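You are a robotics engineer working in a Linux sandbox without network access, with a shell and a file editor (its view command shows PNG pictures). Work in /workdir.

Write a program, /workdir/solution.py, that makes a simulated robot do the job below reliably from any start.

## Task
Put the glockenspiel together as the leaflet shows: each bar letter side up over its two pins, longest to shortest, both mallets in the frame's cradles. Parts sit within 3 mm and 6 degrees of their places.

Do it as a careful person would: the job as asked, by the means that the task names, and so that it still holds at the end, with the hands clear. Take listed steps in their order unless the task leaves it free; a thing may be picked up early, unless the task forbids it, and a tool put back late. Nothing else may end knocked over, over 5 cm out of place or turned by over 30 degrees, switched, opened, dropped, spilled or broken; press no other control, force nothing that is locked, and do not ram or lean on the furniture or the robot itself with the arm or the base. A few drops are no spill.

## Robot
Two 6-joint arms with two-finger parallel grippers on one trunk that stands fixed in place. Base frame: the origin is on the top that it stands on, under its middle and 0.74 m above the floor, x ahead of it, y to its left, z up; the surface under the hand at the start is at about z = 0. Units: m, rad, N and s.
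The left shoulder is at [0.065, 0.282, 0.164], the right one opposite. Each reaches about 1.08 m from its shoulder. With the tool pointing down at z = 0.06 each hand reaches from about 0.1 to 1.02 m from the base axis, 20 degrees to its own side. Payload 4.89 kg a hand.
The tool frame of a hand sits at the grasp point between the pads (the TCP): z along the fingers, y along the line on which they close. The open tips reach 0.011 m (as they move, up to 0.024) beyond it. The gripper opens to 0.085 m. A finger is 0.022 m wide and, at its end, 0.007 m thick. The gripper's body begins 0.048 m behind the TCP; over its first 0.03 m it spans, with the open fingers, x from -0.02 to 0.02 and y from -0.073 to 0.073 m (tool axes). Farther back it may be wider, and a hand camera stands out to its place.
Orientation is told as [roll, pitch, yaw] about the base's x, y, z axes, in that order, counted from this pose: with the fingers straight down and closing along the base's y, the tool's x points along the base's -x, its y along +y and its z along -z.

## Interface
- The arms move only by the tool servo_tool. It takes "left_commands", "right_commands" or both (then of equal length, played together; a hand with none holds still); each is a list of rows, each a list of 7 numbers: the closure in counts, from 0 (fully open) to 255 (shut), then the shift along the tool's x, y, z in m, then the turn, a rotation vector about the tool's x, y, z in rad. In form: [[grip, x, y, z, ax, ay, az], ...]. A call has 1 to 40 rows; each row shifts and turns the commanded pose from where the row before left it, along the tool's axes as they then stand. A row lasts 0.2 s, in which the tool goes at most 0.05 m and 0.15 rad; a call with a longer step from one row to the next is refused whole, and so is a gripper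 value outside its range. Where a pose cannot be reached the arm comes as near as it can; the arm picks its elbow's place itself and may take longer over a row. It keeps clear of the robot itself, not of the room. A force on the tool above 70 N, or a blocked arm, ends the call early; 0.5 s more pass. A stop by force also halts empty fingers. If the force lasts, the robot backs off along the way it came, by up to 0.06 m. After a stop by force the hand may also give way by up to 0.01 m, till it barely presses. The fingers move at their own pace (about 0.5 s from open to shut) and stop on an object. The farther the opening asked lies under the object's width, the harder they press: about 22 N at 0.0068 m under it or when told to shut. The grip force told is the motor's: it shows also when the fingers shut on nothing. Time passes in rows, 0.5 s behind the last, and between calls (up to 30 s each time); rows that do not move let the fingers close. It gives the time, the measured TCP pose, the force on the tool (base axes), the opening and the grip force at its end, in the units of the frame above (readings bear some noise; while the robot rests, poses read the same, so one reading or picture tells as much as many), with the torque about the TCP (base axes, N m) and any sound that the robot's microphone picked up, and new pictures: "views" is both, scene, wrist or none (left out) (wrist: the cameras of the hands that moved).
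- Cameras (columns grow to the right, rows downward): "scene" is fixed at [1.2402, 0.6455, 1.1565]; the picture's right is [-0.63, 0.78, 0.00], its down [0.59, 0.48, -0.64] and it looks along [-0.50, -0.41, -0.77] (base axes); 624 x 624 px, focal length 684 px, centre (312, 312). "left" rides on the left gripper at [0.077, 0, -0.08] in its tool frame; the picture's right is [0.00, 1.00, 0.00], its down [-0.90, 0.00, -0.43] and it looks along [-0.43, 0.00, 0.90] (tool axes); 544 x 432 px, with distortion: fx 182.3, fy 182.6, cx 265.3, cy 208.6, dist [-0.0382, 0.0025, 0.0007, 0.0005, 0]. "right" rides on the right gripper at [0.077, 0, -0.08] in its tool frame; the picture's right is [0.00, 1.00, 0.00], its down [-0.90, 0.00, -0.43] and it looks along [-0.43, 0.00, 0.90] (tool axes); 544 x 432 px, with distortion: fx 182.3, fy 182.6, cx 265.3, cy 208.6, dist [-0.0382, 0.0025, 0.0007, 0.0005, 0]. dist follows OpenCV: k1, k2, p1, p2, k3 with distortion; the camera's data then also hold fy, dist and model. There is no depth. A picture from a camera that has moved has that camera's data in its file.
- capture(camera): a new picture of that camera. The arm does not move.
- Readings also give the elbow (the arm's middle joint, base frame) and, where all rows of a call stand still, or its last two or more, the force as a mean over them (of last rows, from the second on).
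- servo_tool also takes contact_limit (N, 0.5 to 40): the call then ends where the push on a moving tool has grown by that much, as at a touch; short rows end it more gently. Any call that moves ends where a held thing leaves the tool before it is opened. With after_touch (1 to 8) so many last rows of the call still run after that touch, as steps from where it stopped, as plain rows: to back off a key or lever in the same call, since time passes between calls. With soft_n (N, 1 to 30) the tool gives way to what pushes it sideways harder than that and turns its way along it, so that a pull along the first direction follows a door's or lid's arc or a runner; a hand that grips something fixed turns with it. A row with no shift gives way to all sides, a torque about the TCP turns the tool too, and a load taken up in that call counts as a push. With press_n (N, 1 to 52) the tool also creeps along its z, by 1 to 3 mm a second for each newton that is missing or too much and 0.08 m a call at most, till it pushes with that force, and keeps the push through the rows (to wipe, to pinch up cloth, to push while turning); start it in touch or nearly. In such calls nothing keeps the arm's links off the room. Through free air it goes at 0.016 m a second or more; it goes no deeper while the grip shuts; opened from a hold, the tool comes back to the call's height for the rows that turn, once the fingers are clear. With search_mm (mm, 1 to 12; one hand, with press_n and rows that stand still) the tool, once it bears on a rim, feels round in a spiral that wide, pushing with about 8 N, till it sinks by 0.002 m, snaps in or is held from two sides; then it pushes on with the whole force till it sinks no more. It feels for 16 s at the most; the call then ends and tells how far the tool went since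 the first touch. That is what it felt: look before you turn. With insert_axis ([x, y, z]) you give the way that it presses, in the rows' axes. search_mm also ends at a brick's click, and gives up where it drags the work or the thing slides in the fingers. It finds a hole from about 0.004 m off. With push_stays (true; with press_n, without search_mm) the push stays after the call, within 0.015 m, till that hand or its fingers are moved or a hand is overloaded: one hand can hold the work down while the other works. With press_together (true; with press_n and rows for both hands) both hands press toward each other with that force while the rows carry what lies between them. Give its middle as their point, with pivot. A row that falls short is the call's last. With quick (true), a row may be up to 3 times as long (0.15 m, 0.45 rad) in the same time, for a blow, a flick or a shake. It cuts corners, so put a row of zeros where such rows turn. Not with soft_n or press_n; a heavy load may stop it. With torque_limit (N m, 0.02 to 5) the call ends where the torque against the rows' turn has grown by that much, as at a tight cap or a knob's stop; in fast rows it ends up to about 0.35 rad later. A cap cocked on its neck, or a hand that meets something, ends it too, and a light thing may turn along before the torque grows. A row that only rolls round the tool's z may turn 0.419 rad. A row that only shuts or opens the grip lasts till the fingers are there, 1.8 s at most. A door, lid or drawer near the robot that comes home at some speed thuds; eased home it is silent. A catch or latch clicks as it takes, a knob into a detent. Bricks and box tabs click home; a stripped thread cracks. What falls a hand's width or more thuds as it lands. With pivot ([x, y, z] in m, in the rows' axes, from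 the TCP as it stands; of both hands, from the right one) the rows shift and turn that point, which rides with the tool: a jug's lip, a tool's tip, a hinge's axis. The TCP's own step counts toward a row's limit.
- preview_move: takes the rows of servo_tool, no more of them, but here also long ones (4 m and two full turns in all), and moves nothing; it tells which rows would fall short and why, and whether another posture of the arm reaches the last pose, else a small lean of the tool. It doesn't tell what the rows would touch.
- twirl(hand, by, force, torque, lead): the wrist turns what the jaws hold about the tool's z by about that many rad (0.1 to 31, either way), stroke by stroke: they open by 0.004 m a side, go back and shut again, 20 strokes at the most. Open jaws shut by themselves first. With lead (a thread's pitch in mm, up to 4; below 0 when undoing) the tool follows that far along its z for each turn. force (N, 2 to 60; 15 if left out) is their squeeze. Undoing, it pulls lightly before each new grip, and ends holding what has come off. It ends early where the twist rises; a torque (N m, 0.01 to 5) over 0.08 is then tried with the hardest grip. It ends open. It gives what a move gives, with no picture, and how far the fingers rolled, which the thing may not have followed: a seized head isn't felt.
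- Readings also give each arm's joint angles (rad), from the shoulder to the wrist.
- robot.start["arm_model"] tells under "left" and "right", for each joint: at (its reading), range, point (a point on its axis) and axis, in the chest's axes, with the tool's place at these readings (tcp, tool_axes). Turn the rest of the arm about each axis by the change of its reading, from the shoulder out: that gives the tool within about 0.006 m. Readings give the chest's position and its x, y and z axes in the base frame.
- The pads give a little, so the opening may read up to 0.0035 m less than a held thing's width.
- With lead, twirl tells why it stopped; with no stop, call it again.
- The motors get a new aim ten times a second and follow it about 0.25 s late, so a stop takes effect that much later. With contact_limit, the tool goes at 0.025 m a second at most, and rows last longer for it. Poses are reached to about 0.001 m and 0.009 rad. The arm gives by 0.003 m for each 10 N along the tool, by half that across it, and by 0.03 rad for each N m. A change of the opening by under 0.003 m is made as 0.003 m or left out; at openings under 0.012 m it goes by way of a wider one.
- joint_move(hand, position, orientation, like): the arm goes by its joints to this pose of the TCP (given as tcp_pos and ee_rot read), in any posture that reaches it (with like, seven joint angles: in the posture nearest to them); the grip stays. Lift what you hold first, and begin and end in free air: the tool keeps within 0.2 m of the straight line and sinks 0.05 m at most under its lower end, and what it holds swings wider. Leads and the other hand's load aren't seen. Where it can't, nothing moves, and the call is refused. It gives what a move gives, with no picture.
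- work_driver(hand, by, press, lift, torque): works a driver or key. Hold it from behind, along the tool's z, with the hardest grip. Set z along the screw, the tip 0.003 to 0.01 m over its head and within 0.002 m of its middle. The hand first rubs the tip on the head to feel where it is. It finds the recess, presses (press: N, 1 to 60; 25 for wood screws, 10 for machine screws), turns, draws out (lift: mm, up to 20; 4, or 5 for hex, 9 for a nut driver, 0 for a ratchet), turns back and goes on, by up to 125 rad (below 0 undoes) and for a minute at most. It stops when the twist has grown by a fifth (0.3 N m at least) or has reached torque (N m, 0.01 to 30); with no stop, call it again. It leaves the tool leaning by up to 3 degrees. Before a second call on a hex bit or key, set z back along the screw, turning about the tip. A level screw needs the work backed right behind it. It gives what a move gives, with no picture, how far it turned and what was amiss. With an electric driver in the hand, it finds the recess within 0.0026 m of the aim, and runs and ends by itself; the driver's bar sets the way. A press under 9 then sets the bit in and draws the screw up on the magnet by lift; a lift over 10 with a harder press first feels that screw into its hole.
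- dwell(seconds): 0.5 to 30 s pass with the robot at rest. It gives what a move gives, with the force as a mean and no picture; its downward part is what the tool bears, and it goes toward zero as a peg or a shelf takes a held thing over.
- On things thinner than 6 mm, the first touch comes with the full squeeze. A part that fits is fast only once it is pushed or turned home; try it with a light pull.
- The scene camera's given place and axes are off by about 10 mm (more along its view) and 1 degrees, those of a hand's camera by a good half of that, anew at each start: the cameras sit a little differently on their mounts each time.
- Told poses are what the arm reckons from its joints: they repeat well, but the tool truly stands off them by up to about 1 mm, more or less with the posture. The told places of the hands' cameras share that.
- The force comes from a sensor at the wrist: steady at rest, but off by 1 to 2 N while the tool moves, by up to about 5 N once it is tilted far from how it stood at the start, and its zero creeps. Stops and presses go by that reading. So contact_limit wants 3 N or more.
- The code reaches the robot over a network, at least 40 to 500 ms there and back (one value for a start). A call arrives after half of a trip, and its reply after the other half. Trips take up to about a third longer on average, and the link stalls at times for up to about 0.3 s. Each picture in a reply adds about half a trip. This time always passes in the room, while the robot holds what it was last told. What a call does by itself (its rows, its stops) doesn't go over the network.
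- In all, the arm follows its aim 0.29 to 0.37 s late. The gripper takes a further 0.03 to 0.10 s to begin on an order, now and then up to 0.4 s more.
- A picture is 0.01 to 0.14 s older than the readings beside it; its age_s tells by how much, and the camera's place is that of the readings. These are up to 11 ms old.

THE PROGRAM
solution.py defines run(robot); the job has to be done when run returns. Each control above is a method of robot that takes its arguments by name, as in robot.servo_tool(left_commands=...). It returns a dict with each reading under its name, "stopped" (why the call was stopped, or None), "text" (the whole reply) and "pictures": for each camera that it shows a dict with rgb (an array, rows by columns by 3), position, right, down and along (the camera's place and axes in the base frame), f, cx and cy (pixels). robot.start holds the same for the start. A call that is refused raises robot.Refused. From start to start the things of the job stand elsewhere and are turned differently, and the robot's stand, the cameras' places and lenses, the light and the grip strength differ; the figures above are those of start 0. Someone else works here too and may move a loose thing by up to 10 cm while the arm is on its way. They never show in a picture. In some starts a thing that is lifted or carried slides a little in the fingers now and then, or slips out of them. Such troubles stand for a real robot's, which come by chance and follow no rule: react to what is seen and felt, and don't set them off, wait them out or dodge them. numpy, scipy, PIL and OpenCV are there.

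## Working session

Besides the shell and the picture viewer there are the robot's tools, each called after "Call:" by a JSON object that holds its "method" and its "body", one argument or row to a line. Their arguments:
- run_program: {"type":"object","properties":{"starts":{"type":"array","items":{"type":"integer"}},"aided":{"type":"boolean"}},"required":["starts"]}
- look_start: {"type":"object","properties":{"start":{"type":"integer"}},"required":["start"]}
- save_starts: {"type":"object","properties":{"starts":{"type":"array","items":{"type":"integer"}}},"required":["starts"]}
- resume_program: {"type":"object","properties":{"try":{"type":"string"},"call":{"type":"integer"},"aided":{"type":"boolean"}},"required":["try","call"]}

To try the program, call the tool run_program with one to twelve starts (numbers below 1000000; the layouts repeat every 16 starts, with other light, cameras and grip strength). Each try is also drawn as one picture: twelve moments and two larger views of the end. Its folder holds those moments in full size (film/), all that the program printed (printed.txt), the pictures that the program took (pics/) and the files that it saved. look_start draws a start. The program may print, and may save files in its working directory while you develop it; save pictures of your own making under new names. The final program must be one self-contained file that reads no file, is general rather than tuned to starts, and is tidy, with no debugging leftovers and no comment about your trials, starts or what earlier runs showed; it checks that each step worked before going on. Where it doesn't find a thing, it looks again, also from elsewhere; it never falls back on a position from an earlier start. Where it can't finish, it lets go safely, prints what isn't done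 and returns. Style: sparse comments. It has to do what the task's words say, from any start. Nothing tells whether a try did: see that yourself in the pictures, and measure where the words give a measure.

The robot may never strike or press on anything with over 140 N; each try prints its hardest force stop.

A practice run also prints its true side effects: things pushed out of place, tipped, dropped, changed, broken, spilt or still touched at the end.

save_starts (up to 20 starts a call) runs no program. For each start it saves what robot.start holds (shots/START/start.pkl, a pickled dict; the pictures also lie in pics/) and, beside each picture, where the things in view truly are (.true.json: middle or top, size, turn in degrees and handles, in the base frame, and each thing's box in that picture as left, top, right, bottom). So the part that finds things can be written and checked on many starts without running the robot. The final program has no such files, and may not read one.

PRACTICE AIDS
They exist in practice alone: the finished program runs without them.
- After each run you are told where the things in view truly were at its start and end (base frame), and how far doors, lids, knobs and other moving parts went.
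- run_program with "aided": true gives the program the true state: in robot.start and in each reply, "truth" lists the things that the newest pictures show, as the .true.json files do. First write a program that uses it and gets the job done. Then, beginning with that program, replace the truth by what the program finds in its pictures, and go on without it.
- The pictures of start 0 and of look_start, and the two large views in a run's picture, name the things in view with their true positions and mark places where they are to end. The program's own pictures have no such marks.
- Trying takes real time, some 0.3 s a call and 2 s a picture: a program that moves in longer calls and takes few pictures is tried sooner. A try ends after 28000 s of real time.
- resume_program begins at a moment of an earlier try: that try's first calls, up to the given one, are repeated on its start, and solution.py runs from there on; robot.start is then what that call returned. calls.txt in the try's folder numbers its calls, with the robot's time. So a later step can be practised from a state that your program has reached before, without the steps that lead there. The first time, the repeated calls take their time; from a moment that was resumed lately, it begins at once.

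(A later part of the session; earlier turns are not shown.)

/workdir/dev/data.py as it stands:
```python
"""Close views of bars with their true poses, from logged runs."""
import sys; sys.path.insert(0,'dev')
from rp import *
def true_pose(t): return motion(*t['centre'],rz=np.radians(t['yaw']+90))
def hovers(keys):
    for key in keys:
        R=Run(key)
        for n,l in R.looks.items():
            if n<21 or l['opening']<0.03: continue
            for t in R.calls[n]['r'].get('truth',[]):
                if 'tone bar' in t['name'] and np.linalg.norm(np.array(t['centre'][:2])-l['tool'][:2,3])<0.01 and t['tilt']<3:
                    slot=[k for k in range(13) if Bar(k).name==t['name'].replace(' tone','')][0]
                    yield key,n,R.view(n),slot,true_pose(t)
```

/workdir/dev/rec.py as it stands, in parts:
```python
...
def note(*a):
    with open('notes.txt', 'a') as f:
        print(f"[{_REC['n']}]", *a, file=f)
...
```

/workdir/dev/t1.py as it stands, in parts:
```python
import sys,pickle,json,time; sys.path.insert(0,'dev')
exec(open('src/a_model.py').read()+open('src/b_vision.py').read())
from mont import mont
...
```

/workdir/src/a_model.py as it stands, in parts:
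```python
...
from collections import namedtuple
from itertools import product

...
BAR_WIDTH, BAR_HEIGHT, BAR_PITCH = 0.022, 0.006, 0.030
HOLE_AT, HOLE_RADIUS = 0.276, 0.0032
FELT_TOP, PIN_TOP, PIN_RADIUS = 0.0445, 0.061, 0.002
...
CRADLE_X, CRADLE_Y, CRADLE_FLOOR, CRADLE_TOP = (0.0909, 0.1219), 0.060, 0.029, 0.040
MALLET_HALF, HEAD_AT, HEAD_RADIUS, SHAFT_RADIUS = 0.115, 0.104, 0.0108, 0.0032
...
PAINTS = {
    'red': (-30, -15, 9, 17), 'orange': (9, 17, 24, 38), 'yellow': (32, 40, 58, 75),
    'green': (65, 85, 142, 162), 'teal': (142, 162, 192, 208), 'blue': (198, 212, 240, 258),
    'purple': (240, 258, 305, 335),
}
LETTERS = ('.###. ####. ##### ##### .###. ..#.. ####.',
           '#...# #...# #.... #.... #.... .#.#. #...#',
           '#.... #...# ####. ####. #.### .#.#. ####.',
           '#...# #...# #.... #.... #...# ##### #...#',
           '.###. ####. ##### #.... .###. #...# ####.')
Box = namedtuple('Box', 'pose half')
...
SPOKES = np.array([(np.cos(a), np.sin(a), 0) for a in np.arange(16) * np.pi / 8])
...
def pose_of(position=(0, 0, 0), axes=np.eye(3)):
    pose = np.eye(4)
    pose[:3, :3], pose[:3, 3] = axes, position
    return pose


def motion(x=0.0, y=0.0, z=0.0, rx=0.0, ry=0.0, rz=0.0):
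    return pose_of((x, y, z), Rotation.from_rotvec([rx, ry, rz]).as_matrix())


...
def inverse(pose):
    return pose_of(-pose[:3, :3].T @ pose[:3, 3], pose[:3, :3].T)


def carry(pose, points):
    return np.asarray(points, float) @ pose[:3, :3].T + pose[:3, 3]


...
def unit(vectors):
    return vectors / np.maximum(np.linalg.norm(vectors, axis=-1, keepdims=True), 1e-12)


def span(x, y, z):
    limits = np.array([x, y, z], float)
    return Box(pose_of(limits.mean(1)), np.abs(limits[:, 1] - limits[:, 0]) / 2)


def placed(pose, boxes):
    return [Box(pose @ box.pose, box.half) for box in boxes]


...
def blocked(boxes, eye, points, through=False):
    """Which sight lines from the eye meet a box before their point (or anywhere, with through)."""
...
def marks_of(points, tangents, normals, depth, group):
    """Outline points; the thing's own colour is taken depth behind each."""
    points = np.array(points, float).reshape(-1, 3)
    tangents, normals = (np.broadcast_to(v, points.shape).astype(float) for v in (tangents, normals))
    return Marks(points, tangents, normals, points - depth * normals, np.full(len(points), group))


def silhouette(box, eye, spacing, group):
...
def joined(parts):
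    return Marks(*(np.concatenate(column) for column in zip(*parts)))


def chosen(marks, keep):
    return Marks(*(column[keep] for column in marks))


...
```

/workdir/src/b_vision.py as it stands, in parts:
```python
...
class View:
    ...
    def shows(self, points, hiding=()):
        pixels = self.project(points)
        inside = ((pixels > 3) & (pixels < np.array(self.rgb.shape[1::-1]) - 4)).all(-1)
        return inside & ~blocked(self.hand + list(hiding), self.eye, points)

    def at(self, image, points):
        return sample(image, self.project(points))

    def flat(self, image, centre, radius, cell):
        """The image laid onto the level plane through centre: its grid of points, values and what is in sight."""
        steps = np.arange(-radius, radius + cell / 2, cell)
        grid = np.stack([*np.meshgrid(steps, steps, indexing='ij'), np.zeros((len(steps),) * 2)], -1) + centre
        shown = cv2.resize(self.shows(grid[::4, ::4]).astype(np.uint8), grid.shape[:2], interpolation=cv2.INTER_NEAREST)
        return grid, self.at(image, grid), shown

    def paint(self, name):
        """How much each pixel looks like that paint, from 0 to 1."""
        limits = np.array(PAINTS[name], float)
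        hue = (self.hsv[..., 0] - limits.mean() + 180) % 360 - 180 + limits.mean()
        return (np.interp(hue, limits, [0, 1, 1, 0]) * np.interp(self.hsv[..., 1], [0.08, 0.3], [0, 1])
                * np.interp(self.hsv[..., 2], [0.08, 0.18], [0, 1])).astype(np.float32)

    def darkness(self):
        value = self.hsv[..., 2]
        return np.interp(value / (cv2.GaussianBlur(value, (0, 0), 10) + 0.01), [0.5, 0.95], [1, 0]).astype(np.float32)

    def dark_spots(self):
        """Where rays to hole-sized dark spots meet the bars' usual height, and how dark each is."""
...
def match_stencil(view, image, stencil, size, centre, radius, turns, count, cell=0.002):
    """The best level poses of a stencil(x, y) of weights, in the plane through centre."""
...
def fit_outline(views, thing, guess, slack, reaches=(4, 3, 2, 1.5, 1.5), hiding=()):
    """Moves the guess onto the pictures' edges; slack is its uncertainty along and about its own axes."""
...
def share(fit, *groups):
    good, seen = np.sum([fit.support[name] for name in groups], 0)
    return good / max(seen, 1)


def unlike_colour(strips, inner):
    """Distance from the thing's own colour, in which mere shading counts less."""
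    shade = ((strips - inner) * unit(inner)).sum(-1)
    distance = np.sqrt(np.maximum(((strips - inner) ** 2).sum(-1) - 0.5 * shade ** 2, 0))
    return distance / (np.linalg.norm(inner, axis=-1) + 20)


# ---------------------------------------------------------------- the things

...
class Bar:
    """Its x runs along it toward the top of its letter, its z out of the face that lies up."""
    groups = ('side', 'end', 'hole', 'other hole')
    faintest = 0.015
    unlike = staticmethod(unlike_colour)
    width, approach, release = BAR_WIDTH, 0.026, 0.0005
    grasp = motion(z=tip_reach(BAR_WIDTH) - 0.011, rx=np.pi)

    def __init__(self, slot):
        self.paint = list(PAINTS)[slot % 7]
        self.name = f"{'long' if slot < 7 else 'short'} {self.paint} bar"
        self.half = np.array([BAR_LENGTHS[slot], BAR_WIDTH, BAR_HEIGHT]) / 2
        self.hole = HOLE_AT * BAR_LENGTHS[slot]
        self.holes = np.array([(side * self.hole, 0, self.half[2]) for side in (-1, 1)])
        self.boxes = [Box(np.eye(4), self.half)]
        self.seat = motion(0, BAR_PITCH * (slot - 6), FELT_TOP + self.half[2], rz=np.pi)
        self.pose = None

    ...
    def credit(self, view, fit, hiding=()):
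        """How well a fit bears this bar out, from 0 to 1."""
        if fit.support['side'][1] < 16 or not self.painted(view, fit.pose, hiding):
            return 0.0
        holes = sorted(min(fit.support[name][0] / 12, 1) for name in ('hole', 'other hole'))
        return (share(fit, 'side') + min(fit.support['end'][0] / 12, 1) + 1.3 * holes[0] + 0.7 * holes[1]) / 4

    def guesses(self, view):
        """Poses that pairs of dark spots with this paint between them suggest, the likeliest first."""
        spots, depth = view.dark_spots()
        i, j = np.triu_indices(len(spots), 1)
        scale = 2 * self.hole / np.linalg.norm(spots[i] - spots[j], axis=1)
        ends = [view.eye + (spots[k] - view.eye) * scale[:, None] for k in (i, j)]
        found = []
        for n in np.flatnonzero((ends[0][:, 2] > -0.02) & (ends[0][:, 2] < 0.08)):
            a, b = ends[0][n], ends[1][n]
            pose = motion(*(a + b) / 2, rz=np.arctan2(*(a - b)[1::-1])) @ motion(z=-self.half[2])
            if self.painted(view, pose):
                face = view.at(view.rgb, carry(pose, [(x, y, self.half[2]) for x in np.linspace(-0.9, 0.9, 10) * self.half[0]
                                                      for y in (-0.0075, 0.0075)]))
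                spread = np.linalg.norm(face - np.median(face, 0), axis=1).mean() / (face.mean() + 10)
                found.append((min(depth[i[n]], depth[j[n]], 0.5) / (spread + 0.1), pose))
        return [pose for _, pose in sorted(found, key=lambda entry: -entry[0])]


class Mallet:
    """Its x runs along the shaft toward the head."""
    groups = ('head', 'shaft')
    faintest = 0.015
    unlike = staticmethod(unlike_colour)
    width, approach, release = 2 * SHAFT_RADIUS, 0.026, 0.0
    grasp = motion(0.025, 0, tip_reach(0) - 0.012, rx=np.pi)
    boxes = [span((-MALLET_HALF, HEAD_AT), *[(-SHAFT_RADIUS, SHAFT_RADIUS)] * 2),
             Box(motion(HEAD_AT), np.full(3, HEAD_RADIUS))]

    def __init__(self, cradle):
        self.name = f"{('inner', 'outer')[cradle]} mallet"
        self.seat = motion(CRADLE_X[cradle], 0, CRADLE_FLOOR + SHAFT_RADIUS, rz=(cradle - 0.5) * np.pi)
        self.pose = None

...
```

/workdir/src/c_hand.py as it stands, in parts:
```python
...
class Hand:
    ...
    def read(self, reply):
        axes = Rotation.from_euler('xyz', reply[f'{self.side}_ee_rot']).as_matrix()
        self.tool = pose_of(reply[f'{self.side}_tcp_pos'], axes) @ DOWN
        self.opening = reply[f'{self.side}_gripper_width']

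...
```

View /workdir/v/a.png

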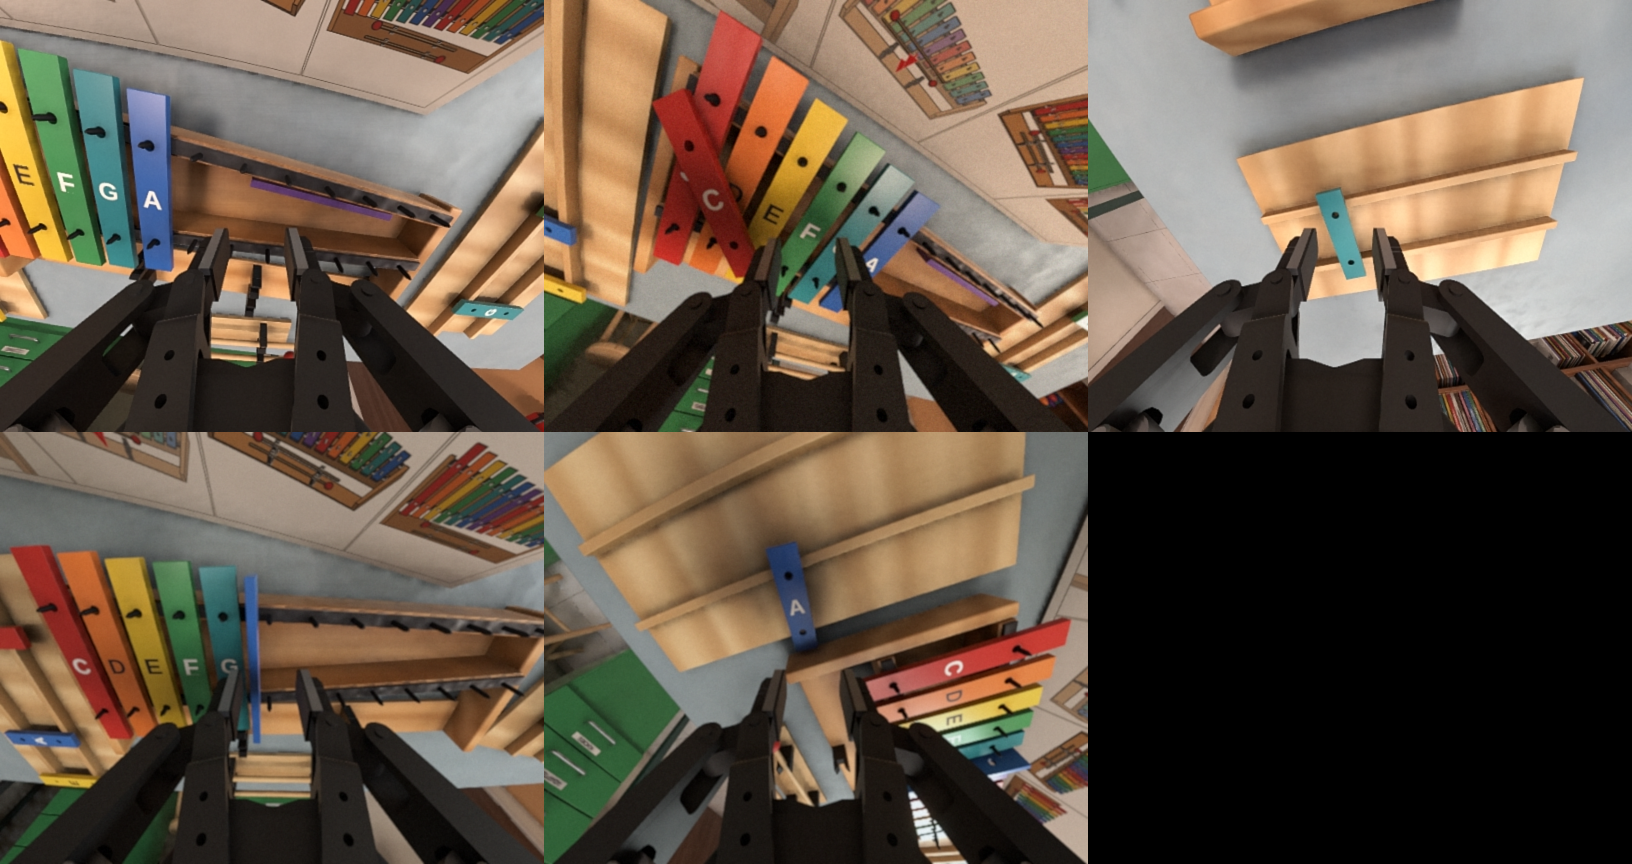

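```bash
cd /workdir; python - <<'E'
s=open('dev/src_old/b_vision.py').read()
head=s[:s.index('# ---------------------------------------------------------------- the things')]
head=head.replace("""        shown = cv2.resize(self.shows(grid[::4, ::4]).astype(np.uint8), grid.shape[:2], interpolation=cv2.INTER_NEAREST)
        return grid, self.at(image, grid), shown
""","""        shown = self.shows(grid[::4, ::4]).astype(np.uint8)
        return grid, self.at(image, grid), cv2.resize(shown, grid.shape[:2], interpolation=cv2.INTER_NEAREST)
""")
head=head.replace("""        value = self.hsv[..., 2]
        return np.interp(value / (cv2.GaussianBlur(value, (0, 0), 10) + 0.01), [0.5, 0.95], [1, 0]).astype(np.float32)
""","""        value = self.hsv[..., 2]
        relative = value / (cv2.GaussianBlur(value, (0, 0), 10) + 0.01)
        return np.interp(relative, [0.5, 0.95], [1, 0]).astype(np.float32)
""")
open('src/b_vision.py','w').write(head.rstrip()+'\n')
E
cat > src/b_wthings.py <<'E'


# ---------------------------------------------------------------- the things

class Frame:
    groups = ('felt', 'pin', 'cradle')
    faintest = 0.025

    def __init__(self):
        self.pose = None
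        self.pins = np.array([[side * HOLE_AT * length, BAR_PITCH * (k - 6), 0]
                              for k, length in enumerate(BAR_LENGTHS) for side in (-1, 1)])
        self.felts = [Box(motion(side * 0.0359, 0, FELT_TOP - 0.001, rz=side * 0.059), np.array([0.005, 0.2003, 0.001]))
                      for side in (-1, 1)]
        self.cradles = []
        for x, y in product(CRADLE_X, (-CRADLE_Y, CRADLE_Y)):
            self.cradles += placed(motion(x, y), [
                span((-0.009, 0.009), (-0.005, 0.005), (0.0095, CRADLE_FLOOR)),
                span((-0.009, -0.0045), (-0.005, 0.005), (CRADLE_FLOOR, CRADLE_TOP)),
                span((0.0045, 0.009), (-0.005, 0.005), (CRADLE_FLOOR, CRADLE_TOP))])
        self.wood = [Box(felt.pose @ motion(z=-FELT_TOP / 2), np.array([0.006, 0.2, FELT_TOP / 2 - 0.001]))
                     for felt in self.felts]
        self.wood += [span((-0.059, 0.133), (-0.212, -0.2), (0, 0.04)), span((-0.036, 0.133), (0.2, 0.212), (0, 0.04)),
                      span((0.08, 0.133), (-0.2, 0.2), (0, 0.0095))]
        self.boxes = self.felts + self.cradles + self.wood + [
            Box(motion(x, y, PIN_TOP - 0.01), np.array([PIN_RADIUS, PIN_RADIUS, 0.01])) for x, y, _ in self.pins]

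    @staticmethod
    def stencil(x, y):
        off = np.abs(np.abs(x) - 0.0359 + 0.059 * y)
        felts = (np.abs(y) < 0.2) * ((off < 0.005) - 1.0 * (off > 0.008) * (off < 0.016))
        return felts - 4.0 * (np.abs(np.abs(y) - 0.208) < 0.005) * (off < 0.005)

    def marks(self, eye):
        marks = joined([part for box in self.felts for part in silhouette(box, eye, 0.004, 'felt')]
                       + [part for box in self.cradles for part in silhouette(box, eye, 0.003, 'cradle')])
        unseen = blocked(self.wood, eye, marks.points)
        for gap in (0.0003, 0.002):
            unseen |= blocked(self.felts + self.cradles, eye, marks.points + gap * marks.normals, through=True)
        parts = [chosen(marks, ~unseen)]
        pins = self.pins[np.linalg.norm((self.pins - eye)[:, :2], axis=1) > 0.03]
        sideways = unit(np.cross([0, 0, 1], pins - eye))
        for height, normals in product((0.049, 0.0525, 0.0545, 0.0565), (sideways, -sideways)):
            parts.append(marks_of(pins + [0, 0, height] + PIN_RADIUS * normals, (0, 0, 1), normals, PIN_RADIUS, 'pin'))
        return joined(parts)

    @staticmethod
    def unlike(strips, inner):
        light = strips.mean(-1) / 255
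        return light - light.min(1, keepdims=True)


class Part:
    """A loose part: seat is its place in the frame, pose where it was last seen, source where it first lay."""
    faintest = 0.015
    unlike = staticmethod(unlike_colour)
    pose = source = None


class Bar(Part):
    """Its x runs along it toward the top of its letter, its z out of the lettered face."""
    groups = ('side', 'end', 'hole', 'other hole')
    depths = (0.014, 0.009, 0.005, 0.0035)
    entered, tip_floor, slacken = 0.0148, FELT_TOP + BAR_HEIGHT - 0.002, 0.0035

    def __init__(self, slot):
        self.paint = list(PAINTS)[slot % 7]
        self.name = f"{'long' if slot < 7 else 'short'} {self.paint} bar"
        self.half = np.array([BAR_LENGTHS[slot], BAR_WIDTH, BAR_HEIGHT]) / 2
        self.hole = HOLE_AT * BAR_LENGTHS[slot]
        self.holes = np.array([(side * self.hole, 0, self.half[2]) for side in (-1, 1)])
        self.boxes = [Box(np.eye(4), self.half)]
        self.seat = motion(0, BAR_PITCH * (slot - 6), FELT_TOP + self.half[2], rz=np.pi)
        self.ink = np.pad([[cell == '#' for cell in row.split()[slot % 7]] for row in LETTERS], 1).astype(float)
        self.ink *= -1 if self.paint in ('orange', 'yellow') else 1

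    def handle(self):
        """The middle of the face that lies uppermost, and the bar's width across it."""
        quarter = max(range(4), key=lambda k: (self.pose @ motion(rx=k * np.pi / 2))[2, 2])
        width, height = (BAR_HEIGHT, BAR_WIDTH) if quarter % 2 else (BAR_WIDTH, BAR_HEIGHT)
        return self.pose @ motion(rx=quarter * np.pi / 2) @ motion(z=height / 2), width

    def marks(self, eye):
        length, width, top = self.half * (1, 1, np.sign(eye[2]))
        along = np.arange(0.010, length - 0.002, 0.004)
        parts = []
        for side, name in ((1, 'hole'), (-1, 'other hole')):
            parts += [
                marks_of([(x, side * width, top) for x in (*along, *-along)], (1, 0, 0), (0, side, 0), 0.0035, 'side'),
                marks_of([(side * length, y, top) for y in np.linspace(-0.008, 0.008, 7)], (0, 1, 0), (side, 0, 0),
                         0.0035, 'end'),
                marks_of([side * self.hole, 0, top] + HOLE_RADIUS * SPOKES, np.cross(SPOKES, (0, 0, 1)), -SPOKES,
                         0.0035, name)]
        return joined(parts)

    def colours(self, view, pose):
        """Colours at spots spread over the face that the view shows."""
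        top = self.half[2] * np.sign(carry(inverse(pose), view.eye)[2])
        spots = carry(pose, list(product(np.linspace(-0.9, 0.9, 14) * self.half[0], (-0.007, 0.007), [top])))
        return view.at(view.rgb, spots[view.shows(spots)])

    def painted(self, colours):
        if len(colours) < 8:
            return False
        vivid = colours[np.argsort(colours.min(1) / (colours.max(1) + 1))[:len(colours) // 2]]
        hue, saturation, _ = cv2.cvtColor(np.median(vivid, 0)[None, None] / 255, cv2.COLOR_RGB2HSV)[0, 0]
        first, full, last_full, last = PAINTS[self.paint]
        return saturation > 0.12 and (hue - (first + full) / 2) % 360 < (last + last_full - first - full) / 2

    def credit(self, view, fit):
        """How well a fit bears this bar out, from 0 to 1."""
        if fit.support['side'][1] < 16 or not self.painted(self.colours(view, fit.pose)):
            return 0.0
        holes = sorted(min(fit.support[name][0] / 12, 1) for name in ('hole', 'other hole'))
        return (share(fit, 'side') + min(fit.support['end'][0] / 12, 1) + 1.3 * holes[0] + 0.7 * holes[1]) / 4

    def guesses(self, view, pitch=0.0):
        """Poses that pairs of dark spots with this paint between them suggest, the likeliest first."""
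        spots, depth = view.dark_spots()
        rays = (spots - view.eye) / (view.eye[2] - spots[:, 2:])
        i, j = np.triu_indices(len(spots), 1)
        rise, run = 2 * self.hole * np.sin(pitch), 2 * self.hole * np.cos(pitch)
        spread, skew = (rays[i] - rays[j])[:, :2], rise * rays[j, :2]
        square, mixed = (spread ** 2).sum(1), (spread * skew).sum(1)
        drop = (mixed + np.sqrt(np.abs(mixed ** 2 - square * ((skew ** 2).sum(1) - run ** 2)))) / square
        first, second = view.eye + rays[i] * drop[:, None], view.eye + rays[j] * (drop + rise)[:, None]
        found = []
        for n in np.flatnonzero(np.abs((first + second)[:, 2] / 2 - 0.03) < 0.05):
            pose = motion(*(first[n] + second[n]) / 2, rz=np.arctan2(*(first[n] - second[n])[1::-1]))
            pose = pose @ motion(ry=-pitch) @ motion(z=-self.half[2])
            colours = self.colours(view, pose)
            if self.painted(colours):
                mottle = np.linalg.norm(colours - np.median(colours, 0), axis=1).mean() / (colours.mean() + 10)
                found.append((min(depth[i[n]], depth[j[n]], 0.5) / (mottle + 0.1), pose))
        return [pose for _, pose in sorted(found, key=lambda entry: -entry[0])]

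    def starts(self, views):
        """Guesses for a bar that may lie any way."""
        return [guess @ motion(rx=roll) for view in views for pitch in (0, -0.15, 0.15, -0.3, 0.3)
                for guess in self.guesses(view, pitch)[:2] for roll in (0, -0.5, 0.5)]

    def lettering(self, view, pose):
        """How well the view shows the letter where this pose has it, from -1 to 1."""
        steps = np.arange(3, -4, -1)
        cells = carry(pose, list(product(steps * 0.0028 - 0.0003, steps * 0.0025, [self.half[2]])))
        shown = view.shows(cells)
        if shown.sum() < 30 or unit(carry(inverse(pose), view.eye))[2] < 0.25:
            return 0.0
        light, ink = np.log(view.at(view.rgb, cells[shown]).mean(1) + 10), self.ink.ravel()[shown]
        return np.mean((light - light.mean()) * (ink - ink.mean())) / np.hypot(light.std(), 0.03) / ink.std()

    def oriented(self, views, pose):
        """Of the four poses with the same outline, the one that agrees with the letter or the blank face seen."""
        twins = [pose @ motion(rx=roll) @ motion(rz=turn) for roll, turn in product((0, np.pi), repeat=2)]
        scores = [max(self.lettering(view, twin) for view in views) for twin in twins]
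        note('    letter', np.round(scores, 2))  # dev
        if max(scores) > 0.45:
            return twins[np.argmax(scores)]
        return min(twins, key=lambda twin: max(unit(carry(inverse(twin), view.eye))[2] for view in views))


class Mallet(Part):
    """Its x runs along the shaft toward the head."""
    groups = ('head', 'shaft')
    depths = (0.017, 0.011, 0.0055)
    entered, tip_floor, slacken = 0.006, 0.0, 0.006
    boxes = [span((-MALLET_HALF, HEAD_AT), *[(-SHAFT_RADIUS, SHAFT_RADIUS)] * 2),
             Box(motion(HEAD_AT), np.full(3, HEAD_RADIUS))]

    def __init__(self, cradle):
        self.name = f"{('inner', 'outer')[cradle]} mallet"
        self.seat = motion(CRADLE_X[cradle], 0, CRADLE_FLOOR + SHAFT_RADIUS, rz=(cradle - 0.5) * np.pi)

    def handle(self):
        """The top of the shaft where the mallet balances, and its width."""
        return self.pose @ motion(0.025, 0, SHAFT_RADIUS), 2 * SHAFT_RADIUS

    @staticmethod
    def stencil(x, y):
        off = np.hypot(x, y)
        return (off < 0.009) - 1.5 * (off > 0.016) * (off < 0.022)

    @staticmethod
    def marks(eye):
        sight = np.array([HEAD_AT, 0, 0]) - eye
        lean, sight = min(HEAD_RADIUS / np.linalg.norm(sight), 0.9), unit(sight)
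        sideways = unit(np.cross(sight, (1, 0, 0)))
        spokes = SPOKES @ np.array([sideways, np.cross(sight, sideways), sight])
        spokes = spokes[(spokes[:, 0] > 0) | (np.abs(spokes @ sideways) > 0.5)]
        normals = spokes * np.sqrt(1 - lean ** 2) - sight * lean
        parts = [marks_of([HEAD_AT, 0, 0] + HEAD_RADIUS * normals, np.cross(spokes, sight), normals, 0.003, 'head')]
        axis = np.arange(-0.11, 0.082, 0.005)[:, None] * [1, 0, 0]
        return joined(parts + [marks_of(axis + SHAFT_RADIUS * normal, (1, 0, 0), normal, 0.002, 'shaft')
                               for normal in (sideways, -sideways)])

    @staticmethod
    def credit(view, fit):
        inner = carry(fit.pose, [HEAD_AT, 0, 0] + 0.006 * SPOKES)
        if fit.support['shaft'][1] < 16 or fit.support['head'][1] < 8 or view.at(view.paint('red'), inner).mean() < 0.7:
            return 0.0
        return 0.6 * share(fit, 'head') + 0.4 * min(share(fit, 'shaft') / 0.7, 1)

    def heads(self, view):
        discs = match_stencil(view, view.paint('red'), self.stencil, 0.024, np.r_[view.eye[:2], 0.03],
                              min(1.5 * view.eye[2], 0.45), [0], 6)
        return [disc[:3, 3] for disc in discs]

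    @staticmethod
    def from_head(views, head, pitches):
        """The pose with this head in which the views best show a pale stick running out of it."""
        angles = list(product(np.radians(np.arange(0, 360, 0.75)), pitches))
        axes = Rotation.from_euler('ZY', angles).as_matrix()
        lines = np.array([[(x - HEAD_AT, y, 0) for x in np.arange(-0.11, 0.085, 0.005)] for y in (-0.006, 0, 0.006)])
        points = head + np.einsum('nij,abj->anbi', axes, lines)
        score = 0
        for view in views:
            left, middle, right = view.at(view.rgb, points)
            contrast = np.minimum(np.minimum(unlike_colour(left, middle), unlike_colour(right, middle)), 0.12)
            warm = (middle[..., 0] > 1.1 * middle[..., 2]) & (middle[..., 1] > 0.55 * middle[..., 0])
            score = score + (contrast * warm * view.shows(points[1])).mean(1)
        return pose_of(head, axes[np.argmax(score * (points[1, :, 0, 2] > -0.005))]) @ motion(-HEAD_AT)

    def guesses(self, view):
        return [self.from_head([view], head, [0]) for head in self.heads(view)]

    def starts(self, views):
        """Guesses from red discs on which two views agree."""
        rays = [(view.eye, unit(head - view.eye)) for view in views for head in self.heads(view)]
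        heads = []
        for (eye, ray), (other_eye, other_ray) in combinations(rays, 2):
            near, far = np.linalg.lstsq(np.column_stack([ray, -other_ray]), other_eye - eye, rcond=None)[0]
            head, other = eye + near * ray, other_eye + far * other_ray
            if np.linalg.norm(head - other) < 0.003 and 0 < head[2] < 0.09:
                if all(np.linalg.norm(head - known) > 0.006 for known in heads):
                    heads.append((head + other) / 2)
        return [self.from_head(views, head, np.arange(-0.3, 0.31, 0.03)) for head in heads]

    @staticmethod
    def oriented(views, pose):
        return pose
E
sed -i 's/from itertools import product/from itertools import combinations, product/' src/a_model.py
cat > dev/t8.py <<'E'
import sys; sys.path.insert(0,'dev')
from data import *
out=[]
for key,n,v,slot,pose in hovers(['9:%d'%k for k in (7,8,9,10,11,12,13,14,15,16,18,20)]):
    b=Bar(slot); f=fit_outline([v],b,pose,(0.005,0.005,0.002,0.02,0.03,0.05))
    if f.pose[:3,0]@[-1,-1,0]<0: f=f._replace(pose=f.pose@motion(rz=np.pi))
    blank=b.lettering(v,f.pose@motion(0.021)) if slot<7 else 0
    out.append((slot%7,b.lettering(v,f.pose),b.lettering(v,f.pose@motion(rz=np.pi)),blank,b.credit(v,f)))
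o=np.array(out)
for k in range(7):
    q=o[o[:,0]==k]; print(k,len(q),'up min/mean',q[:,1].min().round(2),q[:,1].mean().round(2),'margin min',(q[:,1]-q[:,2]).min().round(2),'blank max',q[:,3].max().round(2),'credit min',q[:,4].min().round(2))
E
python dev/t8.py
```

```text
0 37 up min/mean 0.74 0.84 margin min 0.08 blank max 0.15 credit min 0.96
1 54 up min/mean 0.77 0.9 margin min 0.12 blank max 0.12 credit min 0.92
2 48 up min/mean 0.74 0.9 margin min 0.09 blank max 0.08 credit min 0.74
3 48 up min/mean 0.62 0.7 margin min 0.26 blank max 0.13 credit min 0.89
4 50 up min/mean 0.66 0.82 margin min 0.11 blank max 0.12 credit min 0.81
5 48 up min/mean 0.73 0.87 margin min 0.41 blank max 0.2 credit min 0.89
6 24 up min/mean 0.81 0.87 margin min 0.07 blank max 0.17 credit min 1.0
```

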